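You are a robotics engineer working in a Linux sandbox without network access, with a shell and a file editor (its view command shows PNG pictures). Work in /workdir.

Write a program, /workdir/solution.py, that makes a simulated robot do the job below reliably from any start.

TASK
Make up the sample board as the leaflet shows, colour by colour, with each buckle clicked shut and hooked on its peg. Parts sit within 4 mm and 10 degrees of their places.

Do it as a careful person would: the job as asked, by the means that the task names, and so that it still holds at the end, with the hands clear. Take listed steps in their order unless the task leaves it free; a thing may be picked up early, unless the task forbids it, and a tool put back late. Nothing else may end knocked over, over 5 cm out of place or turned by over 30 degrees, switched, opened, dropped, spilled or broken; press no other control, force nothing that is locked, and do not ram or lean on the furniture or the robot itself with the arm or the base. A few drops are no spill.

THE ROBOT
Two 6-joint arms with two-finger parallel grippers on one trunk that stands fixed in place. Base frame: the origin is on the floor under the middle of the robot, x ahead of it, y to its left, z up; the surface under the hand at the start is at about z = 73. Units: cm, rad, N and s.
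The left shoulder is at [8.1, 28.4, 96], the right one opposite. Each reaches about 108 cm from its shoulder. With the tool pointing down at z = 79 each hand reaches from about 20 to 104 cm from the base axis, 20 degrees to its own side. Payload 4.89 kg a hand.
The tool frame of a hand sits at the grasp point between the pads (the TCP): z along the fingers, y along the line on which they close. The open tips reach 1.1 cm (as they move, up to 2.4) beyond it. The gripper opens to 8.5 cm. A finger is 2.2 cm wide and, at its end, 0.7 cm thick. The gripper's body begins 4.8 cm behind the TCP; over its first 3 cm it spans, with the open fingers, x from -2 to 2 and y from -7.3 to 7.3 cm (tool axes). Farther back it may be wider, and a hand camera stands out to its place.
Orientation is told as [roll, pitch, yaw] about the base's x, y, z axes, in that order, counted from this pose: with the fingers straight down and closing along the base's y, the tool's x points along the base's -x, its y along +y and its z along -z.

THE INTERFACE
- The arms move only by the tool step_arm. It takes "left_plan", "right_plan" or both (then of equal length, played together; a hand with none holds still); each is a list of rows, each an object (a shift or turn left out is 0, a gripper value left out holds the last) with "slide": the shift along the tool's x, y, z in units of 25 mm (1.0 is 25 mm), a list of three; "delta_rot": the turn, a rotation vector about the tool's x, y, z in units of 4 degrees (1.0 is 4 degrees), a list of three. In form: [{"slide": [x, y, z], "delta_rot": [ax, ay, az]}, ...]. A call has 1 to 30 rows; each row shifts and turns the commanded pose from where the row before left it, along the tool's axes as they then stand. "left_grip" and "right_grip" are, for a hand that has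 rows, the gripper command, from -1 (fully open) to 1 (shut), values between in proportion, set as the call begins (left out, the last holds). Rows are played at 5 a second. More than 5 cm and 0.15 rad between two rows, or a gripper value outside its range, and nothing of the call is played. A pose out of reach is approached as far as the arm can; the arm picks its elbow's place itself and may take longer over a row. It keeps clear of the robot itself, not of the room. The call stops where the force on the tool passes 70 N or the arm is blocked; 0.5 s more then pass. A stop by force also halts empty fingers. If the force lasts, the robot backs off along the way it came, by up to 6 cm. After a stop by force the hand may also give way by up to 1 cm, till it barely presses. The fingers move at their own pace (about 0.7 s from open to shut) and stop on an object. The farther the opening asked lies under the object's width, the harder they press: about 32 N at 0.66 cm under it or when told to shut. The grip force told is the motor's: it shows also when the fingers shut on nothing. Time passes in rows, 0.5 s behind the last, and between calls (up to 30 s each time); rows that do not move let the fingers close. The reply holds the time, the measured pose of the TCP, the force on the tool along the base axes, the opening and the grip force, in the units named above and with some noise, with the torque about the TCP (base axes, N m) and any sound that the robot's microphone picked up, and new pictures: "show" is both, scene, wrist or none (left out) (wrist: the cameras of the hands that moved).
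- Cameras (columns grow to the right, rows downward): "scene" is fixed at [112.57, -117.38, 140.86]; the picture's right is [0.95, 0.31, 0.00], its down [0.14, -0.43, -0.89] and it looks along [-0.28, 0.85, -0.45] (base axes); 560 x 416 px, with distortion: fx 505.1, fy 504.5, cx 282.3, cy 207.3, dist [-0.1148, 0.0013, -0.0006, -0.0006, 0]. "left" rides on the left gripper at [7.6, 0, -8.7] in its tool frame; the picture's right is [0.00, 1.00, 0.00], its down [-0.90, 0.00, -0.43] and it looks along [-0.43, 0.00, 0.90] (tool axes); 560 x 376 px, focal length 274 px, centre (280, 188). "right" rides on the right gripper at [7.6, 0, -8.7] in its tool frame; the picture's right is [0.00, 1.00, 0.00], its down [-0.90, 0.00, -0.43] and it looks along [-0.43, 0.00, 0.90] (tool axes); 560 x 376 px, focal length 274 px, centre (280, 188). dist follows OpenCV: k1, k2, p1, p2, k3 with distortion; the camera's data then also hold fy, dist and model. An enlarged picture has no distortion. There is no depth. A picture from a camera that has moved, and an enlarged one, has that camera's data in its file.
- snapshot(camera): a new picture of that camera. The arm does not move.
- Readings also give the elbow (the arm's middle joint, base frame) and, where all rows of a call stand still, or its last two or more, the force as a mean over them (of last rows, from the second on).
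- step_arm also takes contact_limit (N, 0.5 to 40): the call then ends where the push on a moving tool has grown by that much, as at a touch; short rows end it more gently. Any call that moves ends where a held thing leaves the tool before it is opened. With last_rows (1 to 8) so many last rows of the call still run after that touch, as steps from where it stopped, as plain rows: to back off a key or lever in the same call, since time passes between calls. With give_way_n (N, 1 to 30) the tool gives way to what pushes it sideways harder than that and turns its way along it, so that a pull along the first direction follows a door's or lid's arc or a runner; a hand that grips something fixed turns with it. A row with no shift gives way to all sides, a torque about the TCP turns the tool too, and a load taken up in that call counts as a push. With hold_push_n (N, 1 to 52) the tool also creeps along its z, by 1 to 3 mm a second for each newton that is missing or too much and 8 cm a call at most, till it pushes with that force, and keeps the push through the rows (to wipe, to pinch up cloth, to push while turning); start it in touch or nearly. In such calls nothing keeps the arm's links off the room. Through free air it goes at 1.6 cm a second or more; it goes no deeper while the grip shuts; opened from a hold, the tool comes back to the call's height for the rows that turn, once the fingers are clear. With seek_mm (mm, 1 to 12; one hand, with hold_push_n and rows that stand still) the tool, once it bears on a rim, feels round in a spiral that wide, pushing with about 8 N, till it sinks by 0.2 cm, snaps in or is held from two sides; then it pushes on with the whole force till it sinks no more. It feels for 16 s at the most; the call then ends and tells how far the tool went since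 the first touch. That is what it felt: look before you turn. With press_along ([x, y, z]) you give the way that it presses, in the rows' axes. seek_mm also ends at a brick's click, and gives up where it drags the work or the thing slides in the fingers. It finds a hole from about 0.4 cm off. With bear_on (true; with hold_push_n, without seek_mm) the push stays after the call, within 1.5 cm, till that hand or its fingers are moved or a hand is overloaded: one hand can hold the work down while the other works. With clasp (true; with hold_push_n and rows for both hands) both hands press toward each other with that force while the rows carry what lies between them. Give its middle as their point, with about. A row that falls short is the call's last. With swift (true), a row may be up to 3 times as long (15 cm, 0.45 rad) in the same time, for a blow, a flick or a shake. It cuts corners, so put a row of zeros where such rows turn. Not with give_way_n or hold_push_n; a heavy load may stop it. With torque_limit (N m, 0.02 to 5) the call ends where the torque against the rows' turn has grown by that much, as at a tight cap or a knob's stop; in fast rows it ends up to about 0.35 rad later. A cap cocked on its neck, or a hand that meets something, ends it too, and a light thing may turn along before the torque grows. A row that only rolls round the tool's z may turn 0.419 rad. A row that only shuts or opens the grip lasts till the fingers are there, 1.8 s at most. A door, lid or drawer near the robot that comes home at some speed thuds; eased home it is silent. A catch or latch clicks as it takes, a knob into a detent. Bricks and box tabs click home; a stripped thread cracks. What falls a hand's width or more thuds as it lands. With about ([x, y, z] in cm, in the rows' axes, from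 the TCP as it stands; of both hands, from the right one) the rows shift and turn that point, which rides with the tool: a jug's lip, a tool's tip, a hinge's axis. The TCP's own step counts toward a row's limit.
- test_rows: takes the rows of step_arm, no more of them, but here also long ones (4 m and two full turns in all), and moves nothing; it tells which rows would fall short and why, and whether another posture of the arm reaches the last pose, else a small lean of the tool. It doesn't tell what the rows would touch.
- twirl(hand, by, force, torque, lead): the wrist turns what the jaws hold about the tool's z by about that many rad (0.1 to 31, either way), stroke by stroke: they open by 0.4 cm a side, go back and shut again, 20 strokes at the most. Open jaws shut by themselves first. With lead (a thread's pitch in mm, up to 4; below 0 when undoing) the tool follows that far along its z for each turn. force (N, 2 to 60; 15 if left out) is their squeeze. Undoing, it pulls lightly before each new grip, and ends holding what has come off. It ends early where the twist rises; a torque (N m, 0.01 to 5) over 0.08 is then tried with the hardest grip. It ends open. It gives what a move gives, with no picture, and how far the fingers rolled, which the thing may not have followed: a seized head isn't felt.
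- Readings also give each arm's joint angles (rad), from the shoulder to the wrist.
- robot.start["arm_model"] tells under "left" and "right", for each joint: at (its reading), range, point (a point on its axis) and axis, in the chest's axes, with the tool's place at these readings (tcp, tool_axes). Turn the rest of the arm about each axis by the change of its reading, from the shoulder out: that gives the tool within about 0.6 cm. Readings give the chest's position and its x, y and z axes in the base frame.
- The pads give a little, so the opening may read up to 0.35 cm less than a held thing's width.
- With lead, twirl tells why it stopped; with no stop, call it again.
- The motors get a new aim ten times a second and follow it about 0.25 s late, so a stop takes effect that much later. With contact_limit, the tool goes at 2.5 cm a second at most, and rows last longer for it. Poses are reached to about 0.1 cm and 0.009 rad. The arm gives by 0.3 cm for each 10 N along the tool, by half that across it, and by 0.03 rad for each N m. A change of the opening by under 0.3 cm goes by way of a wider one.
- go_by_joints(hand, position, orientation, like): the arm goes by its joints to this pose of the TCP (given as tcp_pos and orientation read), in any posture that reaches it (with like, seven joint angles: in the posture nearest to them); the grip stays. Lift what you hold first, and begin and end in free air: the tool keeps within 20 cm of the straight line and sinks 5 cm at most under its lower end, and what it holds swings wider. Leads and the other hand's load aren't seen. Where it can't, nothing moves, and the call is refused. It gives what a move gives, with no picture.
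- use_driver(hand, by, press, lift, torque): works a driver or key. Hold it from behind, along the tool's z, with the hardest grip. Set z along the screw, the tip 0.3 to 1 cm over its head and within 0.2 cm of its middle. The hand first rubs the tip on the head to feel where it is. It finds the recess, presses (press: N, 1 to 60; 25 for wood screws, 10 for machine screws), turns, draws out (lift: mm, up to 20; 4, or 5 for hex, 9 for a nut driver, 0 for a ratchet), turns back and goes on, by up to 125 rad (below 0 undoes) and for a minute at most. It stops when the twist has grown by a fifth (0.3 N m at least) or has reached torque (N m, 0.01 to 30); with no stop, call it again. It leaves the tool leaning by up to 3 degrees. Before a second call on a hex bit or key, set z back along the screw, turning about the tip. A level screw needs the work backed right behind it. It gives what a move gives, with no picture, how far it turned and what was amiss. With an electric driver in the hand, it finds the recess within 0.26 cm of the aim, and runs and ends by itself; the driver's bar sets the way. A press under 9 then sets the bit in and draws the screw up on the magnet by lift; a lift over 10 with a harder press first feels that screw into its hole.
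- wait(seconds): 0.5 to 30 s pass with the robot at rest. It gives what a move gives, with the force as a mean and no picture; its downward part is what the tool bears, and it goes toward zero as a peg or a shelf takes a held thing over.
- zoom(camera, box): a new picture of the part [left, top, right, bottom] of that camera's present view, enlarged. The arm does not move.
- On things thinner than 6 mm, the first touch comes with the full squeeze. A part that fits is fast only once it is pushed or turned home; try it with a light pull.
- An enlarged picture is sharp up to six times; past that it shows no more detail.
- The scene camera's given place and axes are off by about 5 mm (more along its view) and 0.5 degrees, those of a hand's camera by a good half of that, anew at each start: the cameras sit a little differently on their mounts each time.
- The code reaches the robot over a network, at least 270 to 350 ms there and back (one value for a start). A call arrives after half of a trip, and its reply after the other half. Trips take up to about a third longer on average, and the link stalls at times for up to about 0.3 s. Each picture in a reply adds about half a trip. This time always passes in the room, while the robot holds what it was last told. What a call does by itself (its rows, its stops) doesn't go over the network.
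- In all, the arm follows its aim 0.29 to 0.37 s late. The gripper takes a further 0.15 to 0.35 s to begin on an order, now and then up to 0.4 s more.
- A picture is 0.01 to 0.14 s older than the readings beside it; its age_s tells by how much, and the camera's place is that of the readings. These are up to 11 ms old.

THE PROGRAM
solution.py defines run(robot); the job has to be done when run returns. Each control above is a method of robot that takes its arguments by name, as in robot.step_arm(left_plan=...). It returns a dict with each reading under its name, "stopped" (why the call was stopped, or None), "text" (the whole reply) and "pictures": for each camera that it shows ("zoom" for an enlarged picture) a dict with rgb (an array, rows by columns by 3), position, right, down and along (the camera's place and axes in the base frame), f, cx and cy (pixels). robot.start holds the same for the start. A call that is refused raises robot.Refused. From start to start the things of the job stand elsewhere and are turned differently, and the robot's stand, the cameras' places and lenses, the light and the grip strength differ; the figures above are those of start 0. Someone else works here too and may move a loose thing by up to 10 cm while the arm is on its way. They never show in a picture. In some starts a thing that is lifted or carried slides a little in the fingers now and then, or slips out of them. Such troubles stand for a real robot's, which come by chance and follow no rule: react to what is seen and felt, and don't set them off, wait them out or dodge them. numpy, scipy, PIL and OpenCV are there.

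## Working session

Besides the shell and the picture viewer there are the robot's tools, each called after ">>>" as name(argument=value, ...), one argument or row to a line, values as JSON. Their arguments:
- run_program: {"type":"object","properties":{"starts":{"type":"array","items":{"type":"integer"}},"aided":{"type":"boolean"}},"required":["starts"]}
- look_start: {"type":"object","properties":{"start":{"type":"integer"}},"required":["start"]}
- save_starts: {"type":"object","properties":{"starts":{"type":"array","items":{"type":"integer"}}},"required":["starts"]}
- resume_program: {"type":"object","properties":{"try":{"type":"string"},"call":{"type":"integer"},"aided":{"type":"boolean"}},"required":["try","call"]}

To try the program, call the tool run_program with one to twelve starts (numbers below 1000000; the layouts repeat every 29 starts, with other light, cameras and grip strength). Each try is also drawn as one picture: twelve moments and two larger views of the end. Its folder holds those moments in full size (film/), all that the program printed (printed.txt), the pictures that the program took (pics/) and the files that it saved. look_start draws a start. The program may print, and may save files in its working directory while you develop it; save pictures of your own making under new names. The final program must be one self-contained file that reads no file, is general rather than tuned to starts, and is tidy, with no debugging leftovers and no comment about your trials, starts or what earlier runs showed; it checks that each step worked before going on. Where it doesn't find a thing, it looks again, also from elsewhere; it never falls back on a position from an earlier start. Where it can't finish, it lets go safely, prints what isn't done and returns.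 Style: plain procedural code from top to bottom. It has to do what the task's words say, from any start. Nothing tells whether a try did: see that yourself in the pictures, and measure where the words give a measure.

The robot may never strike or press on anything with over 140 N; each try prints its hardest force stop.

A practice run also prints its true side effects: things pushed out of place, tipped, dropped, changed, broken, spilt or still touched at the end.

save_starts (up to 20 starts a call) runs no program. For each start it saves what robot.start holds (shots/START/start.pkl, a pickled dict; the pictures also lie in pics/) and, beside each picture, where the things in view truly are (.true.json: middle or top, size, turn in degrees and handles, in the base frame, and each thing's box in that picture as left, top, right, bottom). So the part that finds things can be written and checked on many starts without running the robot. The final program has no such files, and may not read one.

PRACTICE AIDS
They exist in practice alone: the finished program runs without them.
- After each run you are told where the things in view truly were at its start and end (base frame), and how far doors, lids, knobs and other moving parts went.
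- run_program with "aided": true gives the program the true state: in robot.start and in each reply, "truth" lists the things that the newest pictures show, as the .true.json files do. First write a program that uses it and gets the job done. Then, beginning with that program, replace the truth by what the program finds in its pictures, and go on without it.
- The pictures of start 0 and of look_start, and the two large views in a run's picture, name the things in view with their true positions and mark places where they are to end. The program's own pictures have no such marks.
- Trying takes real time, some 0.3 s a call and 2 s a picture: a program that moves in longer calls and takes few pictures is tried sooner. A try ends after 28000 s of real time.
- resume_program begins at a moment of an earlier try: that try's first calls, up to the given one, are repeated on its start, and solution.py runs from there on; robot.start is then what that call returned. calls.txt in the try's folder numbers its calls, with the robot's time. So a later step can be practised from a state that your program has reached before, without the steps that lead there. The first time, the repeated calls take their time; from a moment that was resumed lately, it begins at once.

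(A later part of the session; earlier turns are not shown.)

```bash
cd /workdir && sed -n 1,440p solution.py
```

```text
"""Makes up the sample board: sockets, clips, toggles, then the sign. Units: cm, rad, N."""
import collections
import functools
import itertools

import cv2
import numpy as np
from scipy import ndimage
from scipy.spatial import Delaunay
from scipy.spatial.transform import Rotation

HANDS = ('left', 'right')
COLOURS = ('red', 'yellow', 'green', 'black')
TABLE = 73.0
X, Y, Z = np.eye(3)


# ---------------------------------------------------------------- poses (4 x 4 matrices)

def shift(x=0.0, y=0.0, z=0.0):
    pose = np.eye(4)
    pose[:3, 3] = x, y, z
    return pose


def turn(vector):
    pose = np.eye(4)
    pose[:3, :3] = cv2.Rodrigues(np.array(vector, float))[0]
    return pose


def rotvec(matrix):
    return Rotation.from_matrix(matrix[:3, :3]).as_rotvec()


def inv(pose):
    return np.linalg.inv(pose)


def apply(pose, points):
    return np.asarray(points, float) @ pose[:3, :3].T + pose[:3, 3]


def nudged(pose, step):
    """The pose shifted by step[:3] and turned by step[3:] in its own axes."""
    return pose @ shift(*step[:3]) @ turn(step[3:])


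def standing(x, y, z, yaw):
    return shift(x, y, z) @ turn(Z * yaw)


def yaw_of(pose):
    return np.arctan2(pose[1, 0], pose[0, 0])


def raised(pose, height):
    return shift(z=height) @ pose


def wrap(angle):
    return (angle + np.pi) % (2 * np.pi) - np.pi


def gap(a, b):
    """Distance and angle between two poses."""
    return np.linalg.norm(a[:3, 3] - b[:3, 3]), np.linalg.norm(rotvec(inv(a) @ b))


DOWN = turn(Y * np.pi)


# ---------------------------------------------------------------- shapes (unions of convex pieces)

def prism(outline, z0, z1):
    return np.array([(x, y, z) for x, y in outline for z in (z0, z1)], float)


def block(x0, x1, y0, y1, z0, z1):
    return prism(itertools.product((x0, x1), (y0, y1)), z0, z1)


def across(half, z0, z1):
    """A prism that is symmetric in x, from the right half of its outline."""
    return prism(half + [(-x, y) for x, y in half], z0, z1)


def mirrored(piece):
    return [piece, piece * [-1, 1, 1]]


def lathe(profile, x=0.0, y=0.0):
    angles = np.arange(32) * np.pi / 16
    return np.array([(x + r * np.cos(a), y + r * np.sin(a), z) for r, z in profile for a in angles])


# Parts: x across, y toward the back of the board, z up from the underside.
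SHAPES = {
    'socket': [across([(2.28, -2.47), (2.28, -1.61), (1.6, -1.23)], 0, 1.3),
               block(-1.6, 1.6, -1.7, 0.5, 0, 1.3),
               across([(1.6, 0), (2.28, 0.47), (2.28, 1.32)], 0, 1.3),
               *mirrored(block(1.98, 2.28, 1, 2.47, 0, 1.3)),
               block(-2.1, 2.1, 2, 2.5, 0.15, 1.15)],
    'clip': [block(-2.27, 2.27, -1.07, -0.32, 0, 1.3),
             *mirrored(block(1.97, 2.27, -2.96, -0.8, 0, 1.3)),
             block(-2.1, 2.1, -2, -1.58, 0.38, 0.92),
             block(-2.1, 2.1, -2.96, -2.52, 0.05, 1.25),
             across([(0.42, -0.4), (0.42, 2.44), (0.18, 3)], 0.3, 1),
             *mirrored(prism([(1.52, -0.4), (1.98, -0.4), (1.98, 0.9), (1.65, 0.9)], 0.3, 1)),
             *mirrored(prism([(1.65, 0.71), (2.22, 0.71), (2.22, 1.7), (1.68, 2.7), (1.38, 2.57)], 0.3, 1))],
    'toggle': [lathe([(0.95, 0), (0.95, 2.15)]), lathe([(0.7, 2), (0.7, 2.7)]),
               lathe([(0.92, 2.62), (0.92, 3.04), (0.6, 3.32), (0.2, 3.4)])],
    'sign': [block(-6, 6, -0.2, 0.2, 0, 6)],
}
WIDTH = {'socket': 4.6, 'clip': 4.6, 'toggle': 1.9, 'sign': 0.4}
TALL = {'toggle': 3.4, 'sign': 6.0}
HOLE_HEIGHT = 1.45
SIGN = ('blue', 'sign')
PARTS = [(colour, kind) for kind in ('socket', 'clip', 'toggle') for colour in COLOURS] + [SIGN]
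REST = block(-4, 4, -1.8, 1.8, -0.5, 0.9)
LEAFLET = block(-21, 21, 0, 0.3, 0, 29.7)

# The board: origin in the middle of its top face, y toward the sign's slot.
BOARD_HEIGHT = 1.21
COLUMN = dict(zip(COLOURS, (np.arange(4) - 1.5) * 7.2))
PATCH_Y, PEG_Y, CUP_Y, SLOT_Y = -7.475, 1.44, 4.623, 7.59
PEG_WIDTH = 3.72
SHUT, BUCKLE_LENGTH = 2.2, 7.72
SEAT_Y = {'socket': PEG_Y - 1.64, 'clip': PEG_Y - 1.64 - SHUT, 'toggle': CUP_Y, 'sign': SLOT_Y}
FITTINGS = [block(-6.55, 6.55, SLOT_Y - 0.72, SLOT_Y + 0.72, 0, 1.2),
            *[block(x - PEG_WIDTH / 2, x + PEG_WIDTH / 2, PEG_Y - 0.25, PEG_Y + 0.25, 0, 1.2)
              for x in COLUMN.values()],
            *[lathe([(1.35, 0), (1.35, 0.85)], x, CUP_Y) for x in COLUMN.values()]]
SLAB = block(-15, 15, -8.8, 8.8, -BOARD_HEIGHT, 0)
LEAFLET_LEAN = 0.47


def seat(part):
    """Where a part belongs, in the board's frame."""
    colour, kind = part
    return shift(COLUMN.get(colour, 0.0), SEAT_Y[kind])


def upright(pose):
    return pose[2, 2] > 0.9


def middle(part, pose):
    corners = np.vstack(SHAPES[part[1]])
    return apply(pose, (corners.min(0) + corners.max(0)) / 2)


def tip_length(opening):
    return np.interp(opening, [1.7, 3.0, 4.0, 5.14, 6.42, 8.54], [2.42, 2.36, 2.27, 2.10, 1.81, 1.11])


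def finger_pieces(opening):
    """Pads, finger backs and linkages in the tool's frame."""
    tip, half = tip_length(opening), opening / 2
    linkage = np.array([(x, y, z) for x in (-1.7, 1.7) for y, z in
                        ((half + 0.1, tip - 4.0), (half + 1.6, tip - 3.9), (half + 3.7, tip - 4.6),
                         (7.2, -7.6), (1.0, -7.6))])
    pieces = [block(-1.1, 1.1, half, half + 0.75, tip - 3.8, tip),
              block(-0.8, 0.8, half + 0.7, half + 1.4, tip - 4.2, tip - 0.6), linkage]
    return pieces + [piece * [1, -1, 1] for piece in pieces]


@functools.lru_cache(None)
def hand_points(opening):
    """Points over the surface of the gripper and its camera, in the tool's frame."""
    pieces = finger_pieces(opening) + [block(-2, 2, -2, 2, -10, -4.7), block(6.4, 9.9, -1.4, 1.4, -11.4, -8.1),
                                       block(-5.6, -3.2, -1.7, 1.7, -11.7, -8), block(3, 7, -0.5, 0.5, -12, -9.5)]
    points = [a + (b - a) * t for piece in pieces for a, b in itertools.combinations(piece, 2) for t in (1 / 3, 2 / 3)]
    return np.vstack(pieces + points + [lathe([(4, z) for z in (-10, -13, -16, -19)])[::2]])


# ---------------------------------------------------------------- reach and clearance

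ROLL_STOP = 3.03


def read_arm(model, chest):
    points = np.array(model['point']) + chest
    hinge, tcp = np.array(model['axis'][1]), np.array(model['tcp']) + chest
    flat = points - np.outer(points @ hinge, hinge)
    return {'base': points[0], 'side': (tcp - points[0]) @ hinge,
            'upper': np.linalg.norm(flat[3] - flat[1]), 'fore': np.linalg.norm(flat[4] - flat[3]),
            'wrist': abs((points[6] - points[5]) @ model['axis'][5]),
            'tool': abs((points[5] - tcp) @ model['axis'][6])}


def posture(arm, tool):
    """Elbow bend, wrist roll and joint centres for a tool pose, or None where it is out of reach."""
    along = tool[:3, 2]
    wrist = tool[:3, 3] - arm['tool'] * along
    dx, dy = (wrist - arm['base'])[:2]
    if np.hypot(dx, dy) < 25:
        return None
    heading = np.arctan2(dy, dx) - np.arcsin(arm['side'] / np.hypot(dx, dy))
    ahead, hinge = np.array([np.cos(heading), np.sin(heading), 0]), np.array([-np.sin(heading), np.cos(heading), 0])
    if abs(along @ hinge) > 0.9:
        return None
    link = np.cross(along, hinge) / np.sqrt(1 - (along @ hinge) ** 2)
    knuckle = wrist - arm['wrist'] * link
    end = knuckle - arm['side'] * hinge - arm['base']
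    span, a, b = np.linalg.norm(end), arm['upper'], arm['fore']
    bend = np.arccos(np.clip((span ** 2 - a * a - b * b) / (2 * a * b), -1, 1))
    if not 0.2 < bend < 2.55:
        return None
    rise = np.arctan2(end[2], end @ ahead) + np.arcsin(b * np.sin(bend) / span)
    elbow = a * (np.cos(rise) * ahead + np.sin(rise) * Z)
    forearm = [arm['base'] + end + (elbow - end) * t for t in (0, 0.15, 0.3, 0.5, 0.75, 1)]
    return {'bend': bend, 'roll': np.arctan2(link @ tool[:3, 1], -link @ tool[:3, 0]),
            'joints': np.array([wrist, knuckle, knuckle - arm['side'] * hinge / 2] + forearm)}


def box(pose, points):
    """An obstacle round points given in the pose's frame: three rows that map into it, and its half sizes."""
    low, high = points.min(0), points.max(0)
    return np.vstack([inv(pose @ shift(*(low + high) / 2))[:3], np.append((high - low) / 2, 0)])


def distance(points, boxes, enough=3.0):
    """The least distance from the points to the boxes, up to what is enough; below 0 inside."""
    boxes, centre = np.reshape(boxes, (-1, 4, 4)), points.mean(0)
    radius = np.linalg.norm(points - centre, axis=1).max()
    beyond = np.maximum(abs(boxes[:, :3, :3] @ centre + boxes[:, :3, 3]) - boxes[:, 3, :3], 0)
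    near = boxes[np.linalg.norm(beyond, axis=1) < radius + enough]
    out = abs(near[:, :3, :3] @ points.T + near[:, :3, 3:]) - near[:, 3, :3, None]
    return (np.sqrt((np.maximum(out, 0) ** 2).sum(1)) + np.minimum(out.max(1), 0)).min(initial=enough)


def backdrop(world):
    """Boxes round the leaflet and what may lie behind it: low clutter and a wall, both beyond the rearmost part."""
    leaflet = world['leaflet']
    poses = [world.get('rest', leaflet), *world['parts'].values()]
    x, y, _ = apply(inv(leaflet), [pose[:3, 3] for pose in poses]).T
    boxes = [box(leaflet @ turn(-X * LEAFLET_LEAN), block(-22, 22, -0.3, 10, 0, 31))]
    for side in (-100, 100):
        rear = np.clip(y[x * side > 0].max(initial=0), 1.5, 10.5)
        boxes += [box(leaflet, block(0, side, rear + beyond, 60, 0, top)) for beyond, top in ((5, 5.5), (15.5, 80))]
    return boxes


def obstacles(world, without=()):
    """Boxes round all that is known to stand on the table."""
    boxes = [box(pose, np.vstack(SHAPES[part[1]])) for part, pose in world['parts'].items() if part not in without]
    if 'rest' in world:
        boxes.append(box(world['rest'], REST))
    if 'board' in world:
        boxes += [box(world['board'], piece) for piece in FITTINGS + [SLAB] * ('slab' not in without)]
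    return boxes + (backdrop(world) if 'leaflet' in world else [])


def room(world, hand, tool, points, boxes, roll=ROLL_STOP - 0.12):
    """Clearance of the hand (its points) and the arm at a tool pose, and the posture; -inf where out of reach."""
    state = posture(world['arms'][hand], tool)
    if state is None or abs(state['roll']) > roll:
        return -np.inf, None
    placed, bulky, joints = apply(tool, points), points[:, 2] < -4, state['joints']
    return min(distance(placed[~bulky], boxes), distance(placed[bulky], boxes, 3.6) - 0.6,
               distance(joints, boxes, 9.5) - 6.5, placed[bulky, 2].min() - TABLE - 1,
               joints[:, 2].min() - TABLE - 7), state


# ---------------------------------------------------------------- moving

class Trouble(Exception):
    """A step did not work as meant."""


class NoWay(Trouble):
    """No clear way leads to a goal; the hand has not moved."""


def other(hand):
    return HANDS[hand == 'left']


def tool_pose(world, hand):
    reply = world['reply']
    tilt = turn(Rotation.from_euler('xyz', reply[hand + '_orientation']).as_rotvec())
    return shift(*reply[hand + '_tcp_pos']) @ tilt @ DOWN


def opening_of(world, hand):
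    return world['reply'][hand + '_gripper_width']


def step_arm(world, hand, rows, **options):
    world['reply'] = world['robot'].step_arm(**{hand + '_plan': rows}, **options)
    world['snaps'] += 'snap' in world['reply']['text']
    return world['reply']


def row_between(a, b):
    step = inv(a) @ b
    return {'slide': (step[:3, 3] / 2.5).tolist(), 'delta_rot': (rotvec(step) / np.radians(4)).tolist()}


def line(start, end, stride):
    """Poses along the straight way, without the first."""
    length, angle = gap(start, end)
    count = int(max(1, np.ceil(length / stride), np.ceil(angle / 0.1)))
    move, spin = end[:3, 3] - start[:3, 3], rotvec(inv(start) @ end)
    return [shift(*move * k / count) @ start @ turn(spin * k / count) for k in range(1, count + 1)]


def follow(world, hand, poses, touch=None):
    """Moves through the poses. With touch (N) it stops at a contact, and returns whether it met one."""
    poses = [tool_pose(world, hand)] + poses
    rows = [row_between(a, b) for a, b in zip(poses, poses[1:])] + [{}, {}]
    for first in range(0, len(rows), 30):
        reply = step_arm(world, hand, rows[first:first + 30], **({'contact_limit': touch} if touch else {}))
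        if reply['stopped']:
            if touch and 'as much as was asked' in reply['stopped']:
                return True
            raise Trouble(reply['stopped'])
    if gap(tool_pose(world, hand), poses[-1])[0] > 1.5 or gap(tool_pose(world, hand), poses[-1])[1] > 0.1:
        raise Trouble('the %s hand fell short of its goal' % hand)
    return False


def slide(world, hand, goal, stride=2.0, touch=None):
    return follow(world, hand, line(tool_pose(world, hand), goal, stride), touch)


def settle(world, hand, goal, tolerance):
    """Corrects in small steps till the hand is at the goal; its height matters less."""
    for _ in range(4):
        now = tool_pose(world, hand)
        error, askew = (goal - now)[:3, 3], gap(now, goal)[1] > 0.009
        if np.linalg.norm(error * [1, 1, 0.4]) < tolerance and not askew:
            break
        slide(world, hand, goal if askew else shift(*error) @ now, 0.5)


def set_fingers(world, hand, opening):
    command = float(np.clip(1 - opening / 4.27, -1, 1))
    step_arm(world, hand, [{}], **{hand + '_grip': command})
    step_arm(world, hand, [{}, {}])
    return opening_of(world, hand)


def polar(arm, tool):
    """A tool pose as bearing, radius and height round the shoulder, with its lean and the spin of the wrist."""
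    dx, dy = (tool[:3, 3] - arm['base'])[:2]
    bearing = np.arctan2(dy, dx)
    local = turn(-Z * bearing) @ tool
    axis = np.cross(-Z, local[:3, 2])
    lean = axis * np.arccos(np.clip(-local[2, 2], -1, 1)) / max(np.linalg.norm(axis), 1e-9)
    roll = (posture(arm, tool) or {'roll': 0})['roll']
    spin = wrap(yaw_of(turn(-lean) @ local @ DOWN) + roll) - roll
    return np.array([bearing, np.hypot(dx, dy), tool[2, 3], lean[0], lean[1], spin])


def sweep(arm, start, end):
    """Poses between two sets of polar values; the wrist never rolls through its stop."""
    change = abs(end - start)
    length = np.linalg.norm(change[:3] * [max(start[1], end[1]), 1, 1])
    count = int(np.ceil(max(length / 3, (change[0] + np.hypot(*change[3:5]) + change[5]) / 0.13) - 0.01))
    return [standing(*arm['base'][:2], height, bearing) @ shift(radius) @ turn((tip, lean, 0)) @ turn(Z * spin) @ DOWN
            for bearing, radius, height, tip, lean, spin in np.linspace(start, end, count + 1)[1:]]


def other_arm(world, hand):
    """Boxes round the arm that rests."""
    tool = tool_pose(world, other(hand))
    state = posture(world['arms'][other(hand)], tool)
    return [box(tool, block(-7, 11, -8, 8, -29, 3))] + [box(shift(*joint), block(-7, 7, -7, 7, -7, 7))
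                                                        for joint in (state['joints'] if state else [])]


def load_points(world, hand):
    """The corners of the held part, in the tool's frame."""
    if not world['held'][hand]:
        return np.zeros((0, 3))
    part, grip = world['held'][hand]
    return apply(grip, np.vstack(SHAPES[part[1]]))


def route(world, hand, goal):
    """A low, clear way to the goal for the hand and what it holds: up, across and down."""
    arm, start = world['arms'][hand], tool_pose(world, hand)
    points = np.vstack([hand_points(round(opening_of(world, hand), 1)), load_points(world, hand)])
    table = box(shift(z=TABLE), block(-200, 200, -200, 200, -50, 0))
    boxes = np.array(obstacles(world) + other_arm(world, hand) + [table])
    ends = [(pose, room(world, hand, pose, points, boxes, ROLL_STOP)[0]) for pose in (start, goal)]
    first, last = polar(arm, start), polar(arm, goal)

    def corner(values, height, inward):
        radius = max(values[1] - inward, min(values[1], 36))
        return np.array([values[0], radius, max(values[2], height), *values[3:]])

    def passable(pose):
        """Near its ends the way may be as tight as they are."""
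        need = min([2.0] + [max(clear, -50) - 0.4 + 0.25 * gap(pose, end)[0] for end, clear in ends if clear > -np.inf])
        near_start = gap(pose, start)[0] < 3.1 and ends[0][1] == -np.inf
        return near_start or room(world, hand, pose, points, boxes, ROLL_STOP)[0] >= need

    for height, inward in itertools.product(TABLE + np.array([0, 9, 12, 16, 21, 28, 36]), (0, 3, 8, 16, 30, 50)):
        stops = [first, corner(first, height, inward), corner(last, height, inward), last]
        poses = [pose for a, b in zip(stops, stops[1:]) for pose in sweep(arm, a, b)]
        if all(map(passable, poses)):
            return poses or [goal]
    raise NoWay('no clear way for the %s hand' % hand)


def park(world, hand):
    base = world['arms'][hand]['base']
    goal = standing(*base[:2], TABLE + 38, 0.25 * np.sign(base[1])) @ shift(35) @ DOWN
    if gap(tool_pose(world, hand), goal)[0] > 2:
        follow(world, hand, route(world, hand, goal))


def travel(world, hand, goal):
    """Brings one hand to the goal, with the other out of its way unless that holds something."""
    if not world['held'][other(hand)]:
        park(world, other(hand))
    world['active'] = hand
    follow(world, hand, route(world, hand, goal))


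# ---------------------------------------------------------------- pictures

CAMERA = shift(7.6, 0, -8.7) @ turn(-Y * 0.4458) @ turn(Z * np.pi / 2)
FOCAL, PICTURE = 273.5, np.array([560, 376])


def camera_at(world, hand, tool):
    """The geometry of a hand camera's whole view from a tool pose."""
    return {'pose': nudged(tool @ CAMERA, world['mounts'][hand]), 'f': FOCAL, 'centre': PICTURE / 2}


def make_view(world, hand, picture):
    """A hand camera's picture with the camera's pose and a mask of the fingers."""
    tool = tool_pose(world, hand)
    view = {**camera_at(world, hand, tool), 'hand': hand, 'tool': tool, 'f': picture['f'],
            'centre': np.array([picture['cx'], picture['cy']]) - 0.5,
            'rgb': cv2.GaussianBlur(np.asarray(picture['rgb'], np.float32), (0, 0), 0.8)}
```

```bash
cd /workdir && sed -n 440,930p solution.py
```

```text
            'rgb': cv2.GaussianBlur(np.asarray(picture['rgb'], np.float32), (0, 0), 0.8)}
    fingers = silhouette(view, finger_pieces(opening_of(world, hand)), tool)
    view['hidden'] = grown(fingers, view['f'] * (0.012 if world['mounts'][hand].any() else 0.05) + 2)
    return view


def project(view, points):
    local = (np.asarray(points) - view['pose'][:3, 3]) @ view['pose'][:3, :3]
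    return local[..., :2] / np.maximum(local[..., 2:], 0.5) * view['f'] + view['centre']


def on_level(view, pixel, height):
    """The point at that height which a pixel shows."""
    ray = view['pose'][:3, :3] @ np.append((np.asarray(pixel) - view['centre']) / view['f'], 1)
    return view['pose'][:3, 3] + ray * (height - view['pose'][2, 3]) / min(ray[2], -1e-3)


def pixels_per_cm(view, point):
    return view['f'] / max((point - view['pose'][:3, 3]) @ view['pose'][:3, 2], 1)


def take_view(world, hand, points=None):
    """A new picture, enlarged round the given points where there are any."""
    step_arm(world, hand, [{}])
    if points is None:
        return make_view(world, hand, world['robot'].snapshot(camera=hand)['pictures'][hand])
    pixels = np.clip(project(camera_at(world, hand, tool_pose(world, hand)), points), 0, PICTURE)
    size = PICTURE * np.clip((np.ptp(pixels, axis=0) / PICTURE).max() * 1.05, 1 / 6, 1)
    corner = np.clip((pixels.min(0) + pixels.max(0) - size) / 2, 0, PICTURE - size)
    reply = world['robot'].zoom(camera=hand, box=np.concatenate([corner, corner + size]).round().tolist())
    return make_view(world, hand, reply['pictures']['zoom'])


def around(point, radius):
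    """Points round a point: on a level ring, and a little above and below."""
    return point + lathe([(radius, 0), (0, min(radius, 4)), (0, -min(radius, 2))])


def grown(mask, margin):
    return cv2.dilate(mask, np.ones((2 * int(margin) + 1,) * 2, np.uint8))


def sample(image, pixels, outside=0):
    return ndimage.map_coordinates(image, [pixels[..., 1], pixels[..., 0]], order=1, cval=outside, output=float)


def channel(view, colour):
    """An image that is high where the picture shows this colour."""
    if colour not in view:
        red, green, blue = np.moveaxis(view['rgb'], 2, 0)
        if colour == 'black':
            view[colour] = -0.5 * np.log(view['rgb'].max(2) + 12)
        elif colour == 'white':
            view[colour] = view['rgb'].min(2) / 255
        else:
            high, low = {'red': (red, np.maximum(green, blue)), 'yellow': (np.minimum(red, green), blue),
                         'green': (green, red), 'blue': (blue, red)}[colour]
            view[colour] = (high - low) / (high + low + 16)
    return view[colour]


def colour_within(view, mask, hidden):
    """The colour that stands out inside a mask; dark greys count as black."""
    inside = (mask > 0) & (hidden == 0)
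    if inside.sum() < 10:
        return None
    images = {colour: channel(view, colour) for colour in ('red', 'yellow', 'green', 'blue')}
    excess = {colour: np.percentile(image[inside], 62) - np.clip(np.median(image[::4, ::4]), -0.1, 0.1)
              for colour, image in images.items()}
    strongest = max(excess, key=excess.get)
    return strongest if excess[strongest] > 0.17 else 'black' if np.median(view['rgb'][inside]) < 115 else 'white'


def silhouette(view, pieces, pose):
    mask = np.zeros(view['rgb'].shape[:2], np.uint8)
    for piece in pieces:
        pixels = np.clip(project(view, apply(pose, piece)), -2e4, 2e4)
        cv2.fillConvexPoly(mask, cv2.convexHull(np.round(pixels * 16).astype(np.int32)), 1, shift=4)
    return mask


def outline(view, pieces, pose):
    """Points (in the shape's frame) on the outline that the view shows, with outward normals in the picture."""
    starts, ends = [], []
    for piece in pieces:
        hull = cv2.convexHull(project(view, apply(pose, piece)).astype(np.float32), returnPoints=False)[:, 0]
        starts.append(piece[hull])
        ends.append(piece[np.roll(hull, -1)])
    starts, ends = np.vstack(starts), np.vstack(ends)
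    runs = project(view, apply(pose, ends)) - project(view, apply(pose, starts))
    lengths = np.linalg.norm(runs, axis=1)
    spacing = min(0.15 * pixels_per_cm(view, pose[:3, 3]), 5)
    counts = np.clip(np.ceil(lengths / spacing - 0.3), 0, 200).astype(int)
    edge = np.repeat(np.arange(len(counts)), counts)
    along = (np.arange(len(edge)) - np.repeat(np.cumsum(counts) - counts, counts) + 0.5) / counts[edge]
    points = starts[edge] + (ends - starts)[edge] * along[:, None]
    normals = runs[edge, ::-1] * [1, -1] / lengths[edge, None]
    mask, pixels = silhouette(view, pieces, pose), project(view, apply(pose, points))
    free = sample(mask, pixels + normals * 2.2) + sample(mask, pixels + normals * 3.5) < 0.2
    return points[free], normals[free]


def profiles(image, pixels, normals, reach):
    """The image along each normal, from reach pixels inside to as far outside."""
    spots = pixels[:, None] + normals[:, None] * np.arange(-reach, reach + 1)[:, None]
    side = normals[:, None, ::-1] * [1, -1]
    return sum(sample(image, spots + side * k, np.nan) for k in (-1, 0, 1)) / 3


def falling(image):
    """An edge measure: how steeply the image falls."""
    def measure(pixels, normals, reach):
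        profile = profiles(image, pixels, normals, reach + 1)
        return (profile[:, :-2] - profile[:, 2:]) / 0.025
    return measure


def contrast(view, image=None):
    """An edge measure: the picture's own contrast, favoured where the given image falls."""
    def measure(pixels, normals, reach):
        rgb = np.dstack([profiles(view['rgb'][..., k], pixels, normals, reach + 1) for k in range(3)])
        brightness = rgb.sum(2).mean(1, keepdims=True)
        change = 75 * np.linalg.norm(rgb[:, :-2] - rgb[:, 2:], axis=2) / (brightness + 90)
        if image is None:
            return change
        profile = profiles(image, pixels, normals, reach + 3)
        return change * np.clip((profile[:, :-6] - profile[:, 6:]) / 0.1, 0.1, 1)
    return measure


def find_edges(measure, pixels, normals, reach):
    """Along each normal, where within reach the measure peaks, and whether that is a distinct edge."""
    steps, strength = np.arange(-reach, reach + 1), np.nan_to_num(measure(pixels, normals, reach + 1))
    best = np.argmax(strength[:, 1:-1] * np.exp(-0.5 * (steps / reach) ** 2), axis=1)
    before, peak, after = (strength[np.arange(len(best)), best + k] for k in range(3))
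    fine = np.clip((before - after) / np.minimum(before - 2 * peak + after, -1e-9) / 2, -1, 1)
    return steps[best] + fine, peak >= np.maximum(1, np.maximum(before, after))


def match(view, measure, pieces, pose, reach, hidden, wanted=lambda x, y, z: np.isfinite(x)):
    """Pairs points on a shape's outline with edges in the picture, up to reach (cm) away."""
    points, normals = outline(view, pieces, pose)
    points, normals = points[wanted(*points.T)], normals[wanted(*points.T)]
    pixels, scale = project(view, apply(pose, points)), pixels_per_cm(view, pose[:3, 3])
    seen = sample(hidden, pixels, 1) < 0.1
    offsets, found = find_edges(measure, pixels[seen], normals[seen], int(max(2, reach * scale)))
    noise = 0.015 + 0.5 / scale
    return {'view': view, 'points': points[seen], 'normals': normals[seen], 'scale': scale, 'noise': noise,
            'edges': pixels[seen] + normals[seen] * offsets[:, None], 'found': found,
            'spread': max(noise, reach / 3), 'unseen': np.sum(~seen)}


def misfit(pairs, pose):
    """How far (cm) each model point lies from its edge."""
    pixels = project(pairs['view'], apply(pose, pairs['points']))
    return ((pixels - pairs['edges']) * pairs['normals']).sum(1) / pairs['scale']


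def robust_step(matches, residuals, prior, slack):
    """One Gauss-Newton step. residuals(step) lists the misfits; prior is how far the unknowns have strayed."""
    errors = np.concatenate(residuals(np.zeros(len(slack))))
    slopes = np.column_stack([(np.concatenate(residuals(unit * 1e-4)) - errors) / 1e-4 for unit in np.eye(len(slack))])
    found = np.concatenate([pairs['found'] for pairs in matches])
    spread = np.concatenate([np.full(len(pairs['found']), pairs['spread']) for pairs in matches])
    step = np.zeros(len(slack))
    for _ in range(4):
        weights = found / (spread ** 2 + (errors + slopes @ step) ** 2) / 6
        step = -np.linalg.solve(slopes.T @ (slopes * weights[:, None]) + np.diag(slack ** -2.0),
                                slopes.T @ (errors * weights) + prior / slack ** 2)
    return step


def fit(matcher, guess, slack, reaches, frame=None, least_seen=0.6):
    """Moves a pose till its model lies on the edges. slack tells how freely it shifts and turns in the frame's
    axes (level ones by default). Returns the pose and the share of its edges that agree."""
    frame = shift(*guess[:3, 3]) if frame is None else frame
    strayed, slack, offset = np.zeros(6), np.array(slack, float), inv(frame) @ guess
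    for reach in reaches:
        matches = matcher(nudged(frame, strayed) @ offset, reach)
        if sum(len(pairs['found']) for pairs in matches) < 12:
            return guess, 0.0
        strayed += robust_step(matches, lambda step: [misfit(pairs, nudged(frame, strayed + step) @ offset)
                                                      for pairs in matches], strayed, slack)
    pose = nudged(frame, strayed) @ offset
    agree = np.concatenate([pairs['found'] & (abs(misfit(pairs, pose)) < 0.035 + 2 * pairs['noise'])
                            for pairs in matches])
    whole = len(agree) + sum(pairs['unseen'] for pairs in matches)
    return pose, agree.sum() / max(len(agree), 25, least_seen * whole)


def best_of(fits):
    return max(fits, key=lambda entry: entry[1], default=(None, 0))


# ---------------------------------------------------------------- finding the board and the leaflet

FLAT = (3, 3, 1e-3, 1e-4, 1e-4, 0.5)
COARSE, FINE = (0.9, 0.6, 0.4, 0.25, 0.15, 0.1), (0.35, 0.2, 0.12, 0.1)
PATCHES = [block(x - 2.28, x + 2.28, PATCH_Y - 0.71, PATCH_Y + 0.71, 0, 0) for x in COLUMN.values()]
RIMS, BORES = ([lathe([(radius, 0.87)], x, CUP_Y) for x in COLUMN.values()] for radius in (1.34, 1.075))


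def cover(world, view, subject=None):
    """A mask of the fingers, the other parts and the sign's rest; but not of what lies behind a tall subject."""
    mask, eye = np.zeros_like(view['hidden']), view['pose'][:3, 3]
    held = {held[0]: tool_pose(world, hand) @ held[1] for hand, held in world['held'].items() if held}
    poses = {**world['parts'], **held}
    depths = {part: np.linalg.norm(middle(part, pose) - eye) for part, pose in poses.items()}
    limit = depths[subject] if subject in poses and subject[1] in TALL and upright(poses[subject]) else np.inf
    for part, pose in poses.items():
        if part != subject and depths[part] < limit:
            mask |= silhouette(view, SHAPES[part[1]], pose)
    if 'rest' in world and subject != SIGN:
        mask |= silhouette(view, [REST], world['rest'])
    return view['hidden'] | grown(mask, view['f'] * 0.006 + 2)


def board_matches(view, pose, reach, hidden):
    """Edge pairs for the colour patches and, once close, the rims of the cups."""
    white = channel(view, 'white')
    groups = [(-white, PATCHES)] + [(white, RIMS), (-white, BORES)] * (reach < 0.4)
    return [match(view, falling(image), pieces, pose, reach, hidden) for image, pieces in groups]


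def fit_board(world, view, guess, reaches=COARSE, slack=FLAT, least_seen=0.1):
    """The board's pose near the guess, and how well it agrees with the picture (0 to 1)."""
    hidden = cover(world, view)
    pose, score = fit(lambda pose, reach: board_matches(view, pose, reach, hidden),
                      guess, slack, reaches, None, least_seen)
    wrong = sum(colour_within(view, silhouette(view, [piece], pose), hidden) not in (colour, None)
                for colour, piece in zip(COLOURS, PATCHES))
    return pose, score * (wrong < 2)


def blobs(view, colour, height):
    """Places (at that height) and areas (cm2) of the spots of one colour."""
    image = channel(view, colour)
    if colour == 'black':
        small = np.where(view['hidden'], 0, image)[::8, ::8]
        ground = ndimage.percentile_filter(small, 20, size=max(5, int(view['f'] / 32)))
        masks = [image - cv2.resize(ground, image.shape[::-1]) > level for level in (0.5, 0.3, 0.14)]
    else:
        masks = [image - np.median(image) > level for level in (0.26, 0.13)]
    found = []
    for mask in masks:
        _, _, stats, centres = cv2.connectedComponentsWithStats((mask & (view['hidden'] == 0)).astype(np.uint8))
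        for stat, centre in zip(stats[1:], centres[1:]):
            point = on_level(view, centre, height)
            area = stat[cv2.CC_STAT_AREA] / pixels_per_cm(view, point) ** 2
            if stat[cv2.CC_STAT_AREA] > 8 and 0.8 < area < 110 and np.linalg.norm(point - view['pose'][:3, 3]) < 110:
                if all(np.linalg.norm(point - known) > 1 for known, _ in found):
                    found.append((point, area))
    return found


def spot_board(world, view):
    """The board's pose from its row of colour patches, or None."""
    height, white = TABLE + BOARD_HEIGHT, channel(view, 'white')
    spots = {colour: [point for point, area in blobs(view, colour, height) if area < 11] for colour in COLOURS[:3]}
    best, best_score = None, 0.7
    for first, second in itertools.combinations(COLOURS[:3], 2):
        for a, b in itertools.product(spots[first], spots[second]):
            if abs(np.linalg.norm(b - a) - (COLUMN[second] - COLUMN[first])) > 1:
                continue
            guess = standing(*a, np.arctan2(*(b - a)[1::-1])) @ shift(-COLUMN[first], -PATCH_Y)
            inside, beside = (project(view, apply(guess, [(x + dx, PATCH_Y, 0) for x in COLUMN.values()]))
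                              for dx in (0, 3.2))
            if np.sum(sample(white, beside) > 1.5 * sample(white, inside, 1)) >= 3:
                pose, score = fit_board(world, view, guess, COARSE[:3])
                if score > best_score:
                    best, best_score = pose, score
    return best


def fit_leaflet(world, view, guess):
    """The pose of the leaflet's foot near the guess, and how well the leaflet's lower half agrees with the picture."""
    hidden = view['hidden'] | grown(silhouette(view, [SLAB], world['board']), 1)
    light, sheet = np.log(channel(view, 'white') + 0.03), apply(turn(-X * LEAFLET_LEAN), LEAFLET)

    def edges(pose, reach, side=lambda x, z: True):
        return match(view, falling(light), [sheet], pose, reach, hidden, lambda x, y, z: side(x, z) & (z < 13))

    pose = fit(lambda pose, reach: [edges(pose, reach)],
               guess, (3, 1, 1e-3, 1e-4, 1e-4, 0.03), (2.5, 1.8, 1.2, 0.8, 0.5))[0]
    shares = []
    for side in (lambda x, z: z < 0.1, lambda x, z: x < -20.9, lambda x, z: x > 20.9):
        pairs = edges(pose, 0.6, side)
        pixels = project(view, apply(pose, pairs['points']))
        inner, outer = (sample(light, pixels + pairs['normals'] * step) for step in (-3, 3))
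        shares.append(np.sum((inner > outer + 0.15) & (abs(misfit(pairs, pose)) < 0.4)) / max(len(pixels), 50))
    return pose, (shares[0] + max(shares[1:]) + min(shares[1:]) / 2) / 2.5


def spot_leaflet(world, view):
    """The likeliest pose of the leaflet's foot, a long edge on the table with white paper beyond it, and its score."""
    centre = world['board'][:3, 3] * [1, 1, 0] + Z * TABLE
    hidden = view['hidden'] | silhouette(view, [SLAB], world['board'])
    light = np.where(hidden, np.nan, np.log(channel(view, 'white') + 0.03))
    grid = np.stack(np.meshgrid(np.arange(-40, 40.5, 0.5), np.arange(8, 36, 0.5), 0), -1)[:, :, 0]
    frames, scores = [standing(*centre, yaw) for yaw in np.radians(np.arange(0, 360, 1.5))], []
    for frame in frames:
        ground = sample(light, project(view, apply(frame, grid)), np.nan)
        scores.append(np.clip(np.nan_to_num(ground[3:] - ground[:-3]) / 0.3, -1, 1))
    scores = ndimage.uniform_filter(np.array(scores), (1, 2, 84), mode='constant')
    peaks = np.argwhere((scores == ndimage.maximum_filter(scores, (5, 7, 21))) & (scores > 0.25))
    fits = [fit_leaflet(world, view, frames[index] @ shift(*grid[row + 1, column]))
            for index, row, column in sorted(peaks.tolist(), key=lambda peak: -scores[tuple(peak)])[:12]]
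    return best_of(fits)


def calibrate(world, hand, views):
    """Fits a camera's mount and the board's pose to views from several sides. Returns the typical misfit."""
    slack = np.array(FLAT + (0.3, 0.3, 0.4, 0.006, 0.006, 0.006))
    guess, values = world['board'], np.zeros(12)

    def adopt(values):
        world['board'], world['mounts'][hand] = nudged(guess, values[:6]), values[6:]
        for view in views:
            view['pose'] = camera_at(world, hand, view['tool'])['pose']
        return world['board']

    def residuals(step):
        pose = adopt(values + step)
        return [misfit(pairs, pose) for pairs in matches]

    for reach in (1.5, 1.2, 0.9, 0.6, 0.4, 0.25, 0.15, 0.1, 0.1):
        matches = [pairs for view in views for pairs in board_matches(view, adopt(values), reach, view['hidden'])]
        values = values + robust_step(matches, residuals, values, slack)
    errors = residuals(0)
    return max(np.median(abs(error)) for error in errors[::3] if len(error) > 20)


# ---------------------------------------------------------------- finding the parts

def top_faces(kind):
    return [piece[piece[:, 2] == piece[:, 2].max()] for piece in SHAPES[kind]]


def part_matches(view, part, pose, reach):
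    """Edge pairs for a part's outline and top face. A black part may shine as light as the table."""
    colour, kind = part
    image = channel(view, colour)
    if part == SIGN:
        image = np.clip(image - np.median(image[::4, ::4]), 0, 0.24)
    edge_on = part == SIGN and upright(pose) and abs(apply(inv(pose), view['pose'][:3, 3])[1]) < 1.2
    pieces = top_faces(kind) if edge_on else SHAPES[kind]
    if colour != 'black' and reach > 0.3:
        groups = [(falling(image), pieces)]
    else:
        groups = [(contrast(view, None if colour == 'black' else image), pieces)]
        groups += [(contrast(view), top_faces(kind))] * (kind not in TALL)

    def bare(x, y, z):
        """Leaves out the foot of a part that stands in a cup, in the slot or in the rest."""
        if kind not in TALL or not upright(pose) or pose[2, 3] < TABLE + 0.3:
            return np.isfinite(z)
        return (z > 1.15) | (abs(x) > 4.4) & (pose[2, 3] < TABLE + 0.9)

    return [match(view, measure, pieces, pose, reach, view['hidden'], bare) for measure, pieces in groups]


def fit_part(view, part, guess, slack=FLAT, reaches=FINE, frame=None, expected=False):
    """A part's pose near the guess, and how well it agrees with the picture (0 to 1).
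    More of it may be hidden where it is expected."""
    least_seen = 0.28 if expected else 0.6
    if part[1] == 'toggle' and upright(guess) and frame is None:
        slack = (*slack[:5], 1e-4)
    if part == SIGN and frame is None:
        reaches = (0.6, 0.5) + reaches
    pose, score = fit(functools.partial(part_matches, view, part), guess, slack, reaches, frame, least_seen)
    inside = silhouette(view, SHAPES[part[1]], pose)
    return pose, score * (colour_within(view, inside, view['hidden']) == part[0])


def end_for_end(kind, pose):
    """The pose of a lying toggle or sign with its top where its foot was."""
    return pose @ shift(z=TALL[kind]) @ turn(Y * np.pi)


def both_ways(part, pose):
    """The pose, and back to front where the part looks much the same so."""
    if part[1] == 'socket':
        return [pose] + [pose @ turn(Z * np.pi) @ shift(y=y) for y in (0, 1.1)]
    return [pose] + [end_for_end('toggle', pose)] * int(part[1] == 'toggle' and not upright(pose))


def fit_either_way(view, part, guess, expected=False):
    return best_of(fit_part(view, part, start, FLAT, COARSE[1:], None, expected) for start in both_ways(part, guess))


def fit_askew(views, part, guess):
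    """Fits a part to views from several sides. It may lie higher than guessed, or tilted,
    which is believed where it fits clearly better."""
    def matcher(pose, reach):
        return [pairs for view in views for pairs in part_matches(view, part, pose, reach)]

    toward, fits = views[0]['pose'][:3, 3] - middle(part, guess), []
    slack = (1, 1, 1, 0.2, 0.2, 1e-4 if part[1] == 'toggle' else 0.2)
    for start in both_ways(part, guess):
        fits.append(fit(matcher, start, FLAT, COARSE[1:], None, 0.28))
        for height in (-0.8, 0, 0.8, 1.6, 2.4):
            lifted = shift(*toward * height / toward[2]) @ start
            pose, score = fit(matcher, lifted, slack, COARSE, lifted @ shift(*middle(part, np.eye(4))), 0.28)
            if apply(pose, np.vstack(SHAPES[part[1]]))[:, 2].min() > TABLE - 0.3:
                fits.append((pose, score - 0.06))
    pose, score = best_of(fits)
    colours = [colour_within(view, silhouette(view, SHAPES[part[1]], pose), view['hidden']) for view in views]
    return pose, score * (part[0] in colours)


def right_way_up(view, pose):
    """The pose of a lying sign, turned so that its longer line of text is the upper one."""
    ends = np.array(list(itertools.product(np.r_[-5:-3.9:0.1, 4:5.1:0.1], [0.2], np.arange(3.4, 5.2, 0.1))))
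    return max((pose, end_for_end('sign', pose)),
               key=lambda way: sample(channel(view, 'white'), project(view, apply(way, ends))).std())


def cutout(view, point, radius, scale=10):
    """A small view round a point, with so many pixels per cm."""
    zoom, size = scale / pixels_per_cm(view, point), int(2 * radius * scale)
    offset = size / 2 - project(view, point) * zoom
    warp = np.column_stack([np.eye(2) * zoom, offset])
    rgb = cv2.GaussianBlur(view['rgb'], (0, 0), 0.4 / zoom) if zoom < 0.6 else view['rgb']
    return {'pose': view['pose'], 'f': view['f'] * zoom, 'centre': view['centre'] * zoom + offset,
            'rgb': cv2.warpAffine(rgb, warp, (size, size), borderMode=cv2.BORDER_REPLICATE),
            'hidden': cv2.warpAffine(view['hidden'], warp, (size, size), flags=cv2.INTER_NEAREST, borderValue=1)}


def edge_field(image, floor):
    """The direction of the image's edges as a two-channel field, the same for a rise as for a fall."""
    dx, dy = (cv2.Sobel(image.astype(np.float32), -1, a, b, scale=1 / 8) for a, b in ((1, 0), (0, 1)))
    field = np.dstack([dx * dx - dy * dy, 2 * dx * dy]) / (dx * dx + dy * dy + floor ** 2)[..., None]
    return cv2.GaussianBlur(field, (0, 0), 1.2)


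def search(view, part, guesses, centre, radius):
    """Slides each guessed pose over the picture, up to radius (cm) from the centre; the best fitting come first."""
    colour, kind = part
    extent = np.linalg.norm(np.ptp(np.vstack(SHAPES[kind]), axis=0)) / 2 + 0.4
    window, stamp = cutout(view, centre, extent + radius), cutout(view, centre, extent)
    field = edge_field(channel(window, colour), 0.012) * (grown(window['hidden'], 1) == 0)[..., None]
    shapes = [SHAPES[kind]] + [top_faces(kind)] * (colour == 'black' and kind != 'toggle')
    found = []
    for guess in guesses:
        guess = shift(*(centre - middle(part, guess))[:2]) @ guess
        drawn = sum(silhouette(stamp, pieces, guess) for pieces in shapes).astype(np.float32)
        pattern = edge_field(cv2.GaussianBlur(drawn, (0, 0), 0.7), 0.1)
        _, score, _, spot = cv2.minMaxLoc(cv2.matchTemplate(field, pattern, cv2.TM_CCORR) / ((pattern ** 2).sum() + 1))
        seen = middle(part, guess)
        found.append((score, shift(*on_level(window, project(stamp, seen) + spot, seen[2]) - seen) @ guess))
    return [pose for _, pose in sorted(found, key=lambda entry: -entry[0])]


def tipped(kind):
    """The pose of a toggle or sign that has fallen forward."""
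    return shift(z=WIDTH[kind] / 2) @ turn(X * np.pi / 2)


def resting_poses(kind, height, fallen):
    """The ways in which a part can stand on a level, or lie on it once fallen."""
    count = 24 if kind == 'sign' else 1 if kind == 'toggle' and not fallen else 48
    attitude = tipped(kind) if fallen else np.eye(4)
    return [standing(0, 0, height, yaw) @ attitude for yaw in np.arange(count) * np.pi / 24]


def sightings(view, part, height, fallen=False):
    """Scores and poses of everything in the view that looks like the part on that level."""
    guesses = resting_poses(part[1], height, fallen)
    least = 0 if part[0] == 'black' else {'socket': 6, 'clip': 5, 'toggle': 1, 'sign': 3}[part[1]]
    return [fit_part(view, part, guess)[::-1]
            for point, area in blobs(view, part[0], middle(part, guesses[0])[2]) if area > least
            for guess in search(view, part, guesses, point, 3)[:2]]


def find_hole(view, pose):
    """The bearing of a standing toggle's cross hole, and how distinctly its rim shows (0 to 1)."""
    toward = view['pose'][:3, 3] - pose[:3, 3]
    bearings = np.arctan2(toward[1], toward[0]) + np.radians(np.arange(-60, 61))
    light, ring = np.log(view['rgb'].sum(2) + 20), np.arange(24) * np.pi / 12

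    def circle(radius):
        angles = bearings[:, None] + radius * np.cos(ring) / 0.95
        heights = np.broadcast_to(HOLE_HEIGHT + radius * np.sin(ring), angles.shape)
        rim = pose[:3, 3] + np.dstack([0.95 * np.cos(angles), 0.95 * np.sin(angles), heights])
        return sample(light, project(view, rim))

    darker = (circle(0.41) - circle(0.25)) / 0.3
    depth = np.clip(np.maximum(darker, -darker / 2), 0, 1).mean(1)
    peak = (depth > depth.max() - 0.15) & (abs(bearings - bearings[depth.argmax()]) < 0.25)
    return bearings[peak].mean(), depth.max() * (not peak[0] and not peak[-1])
```

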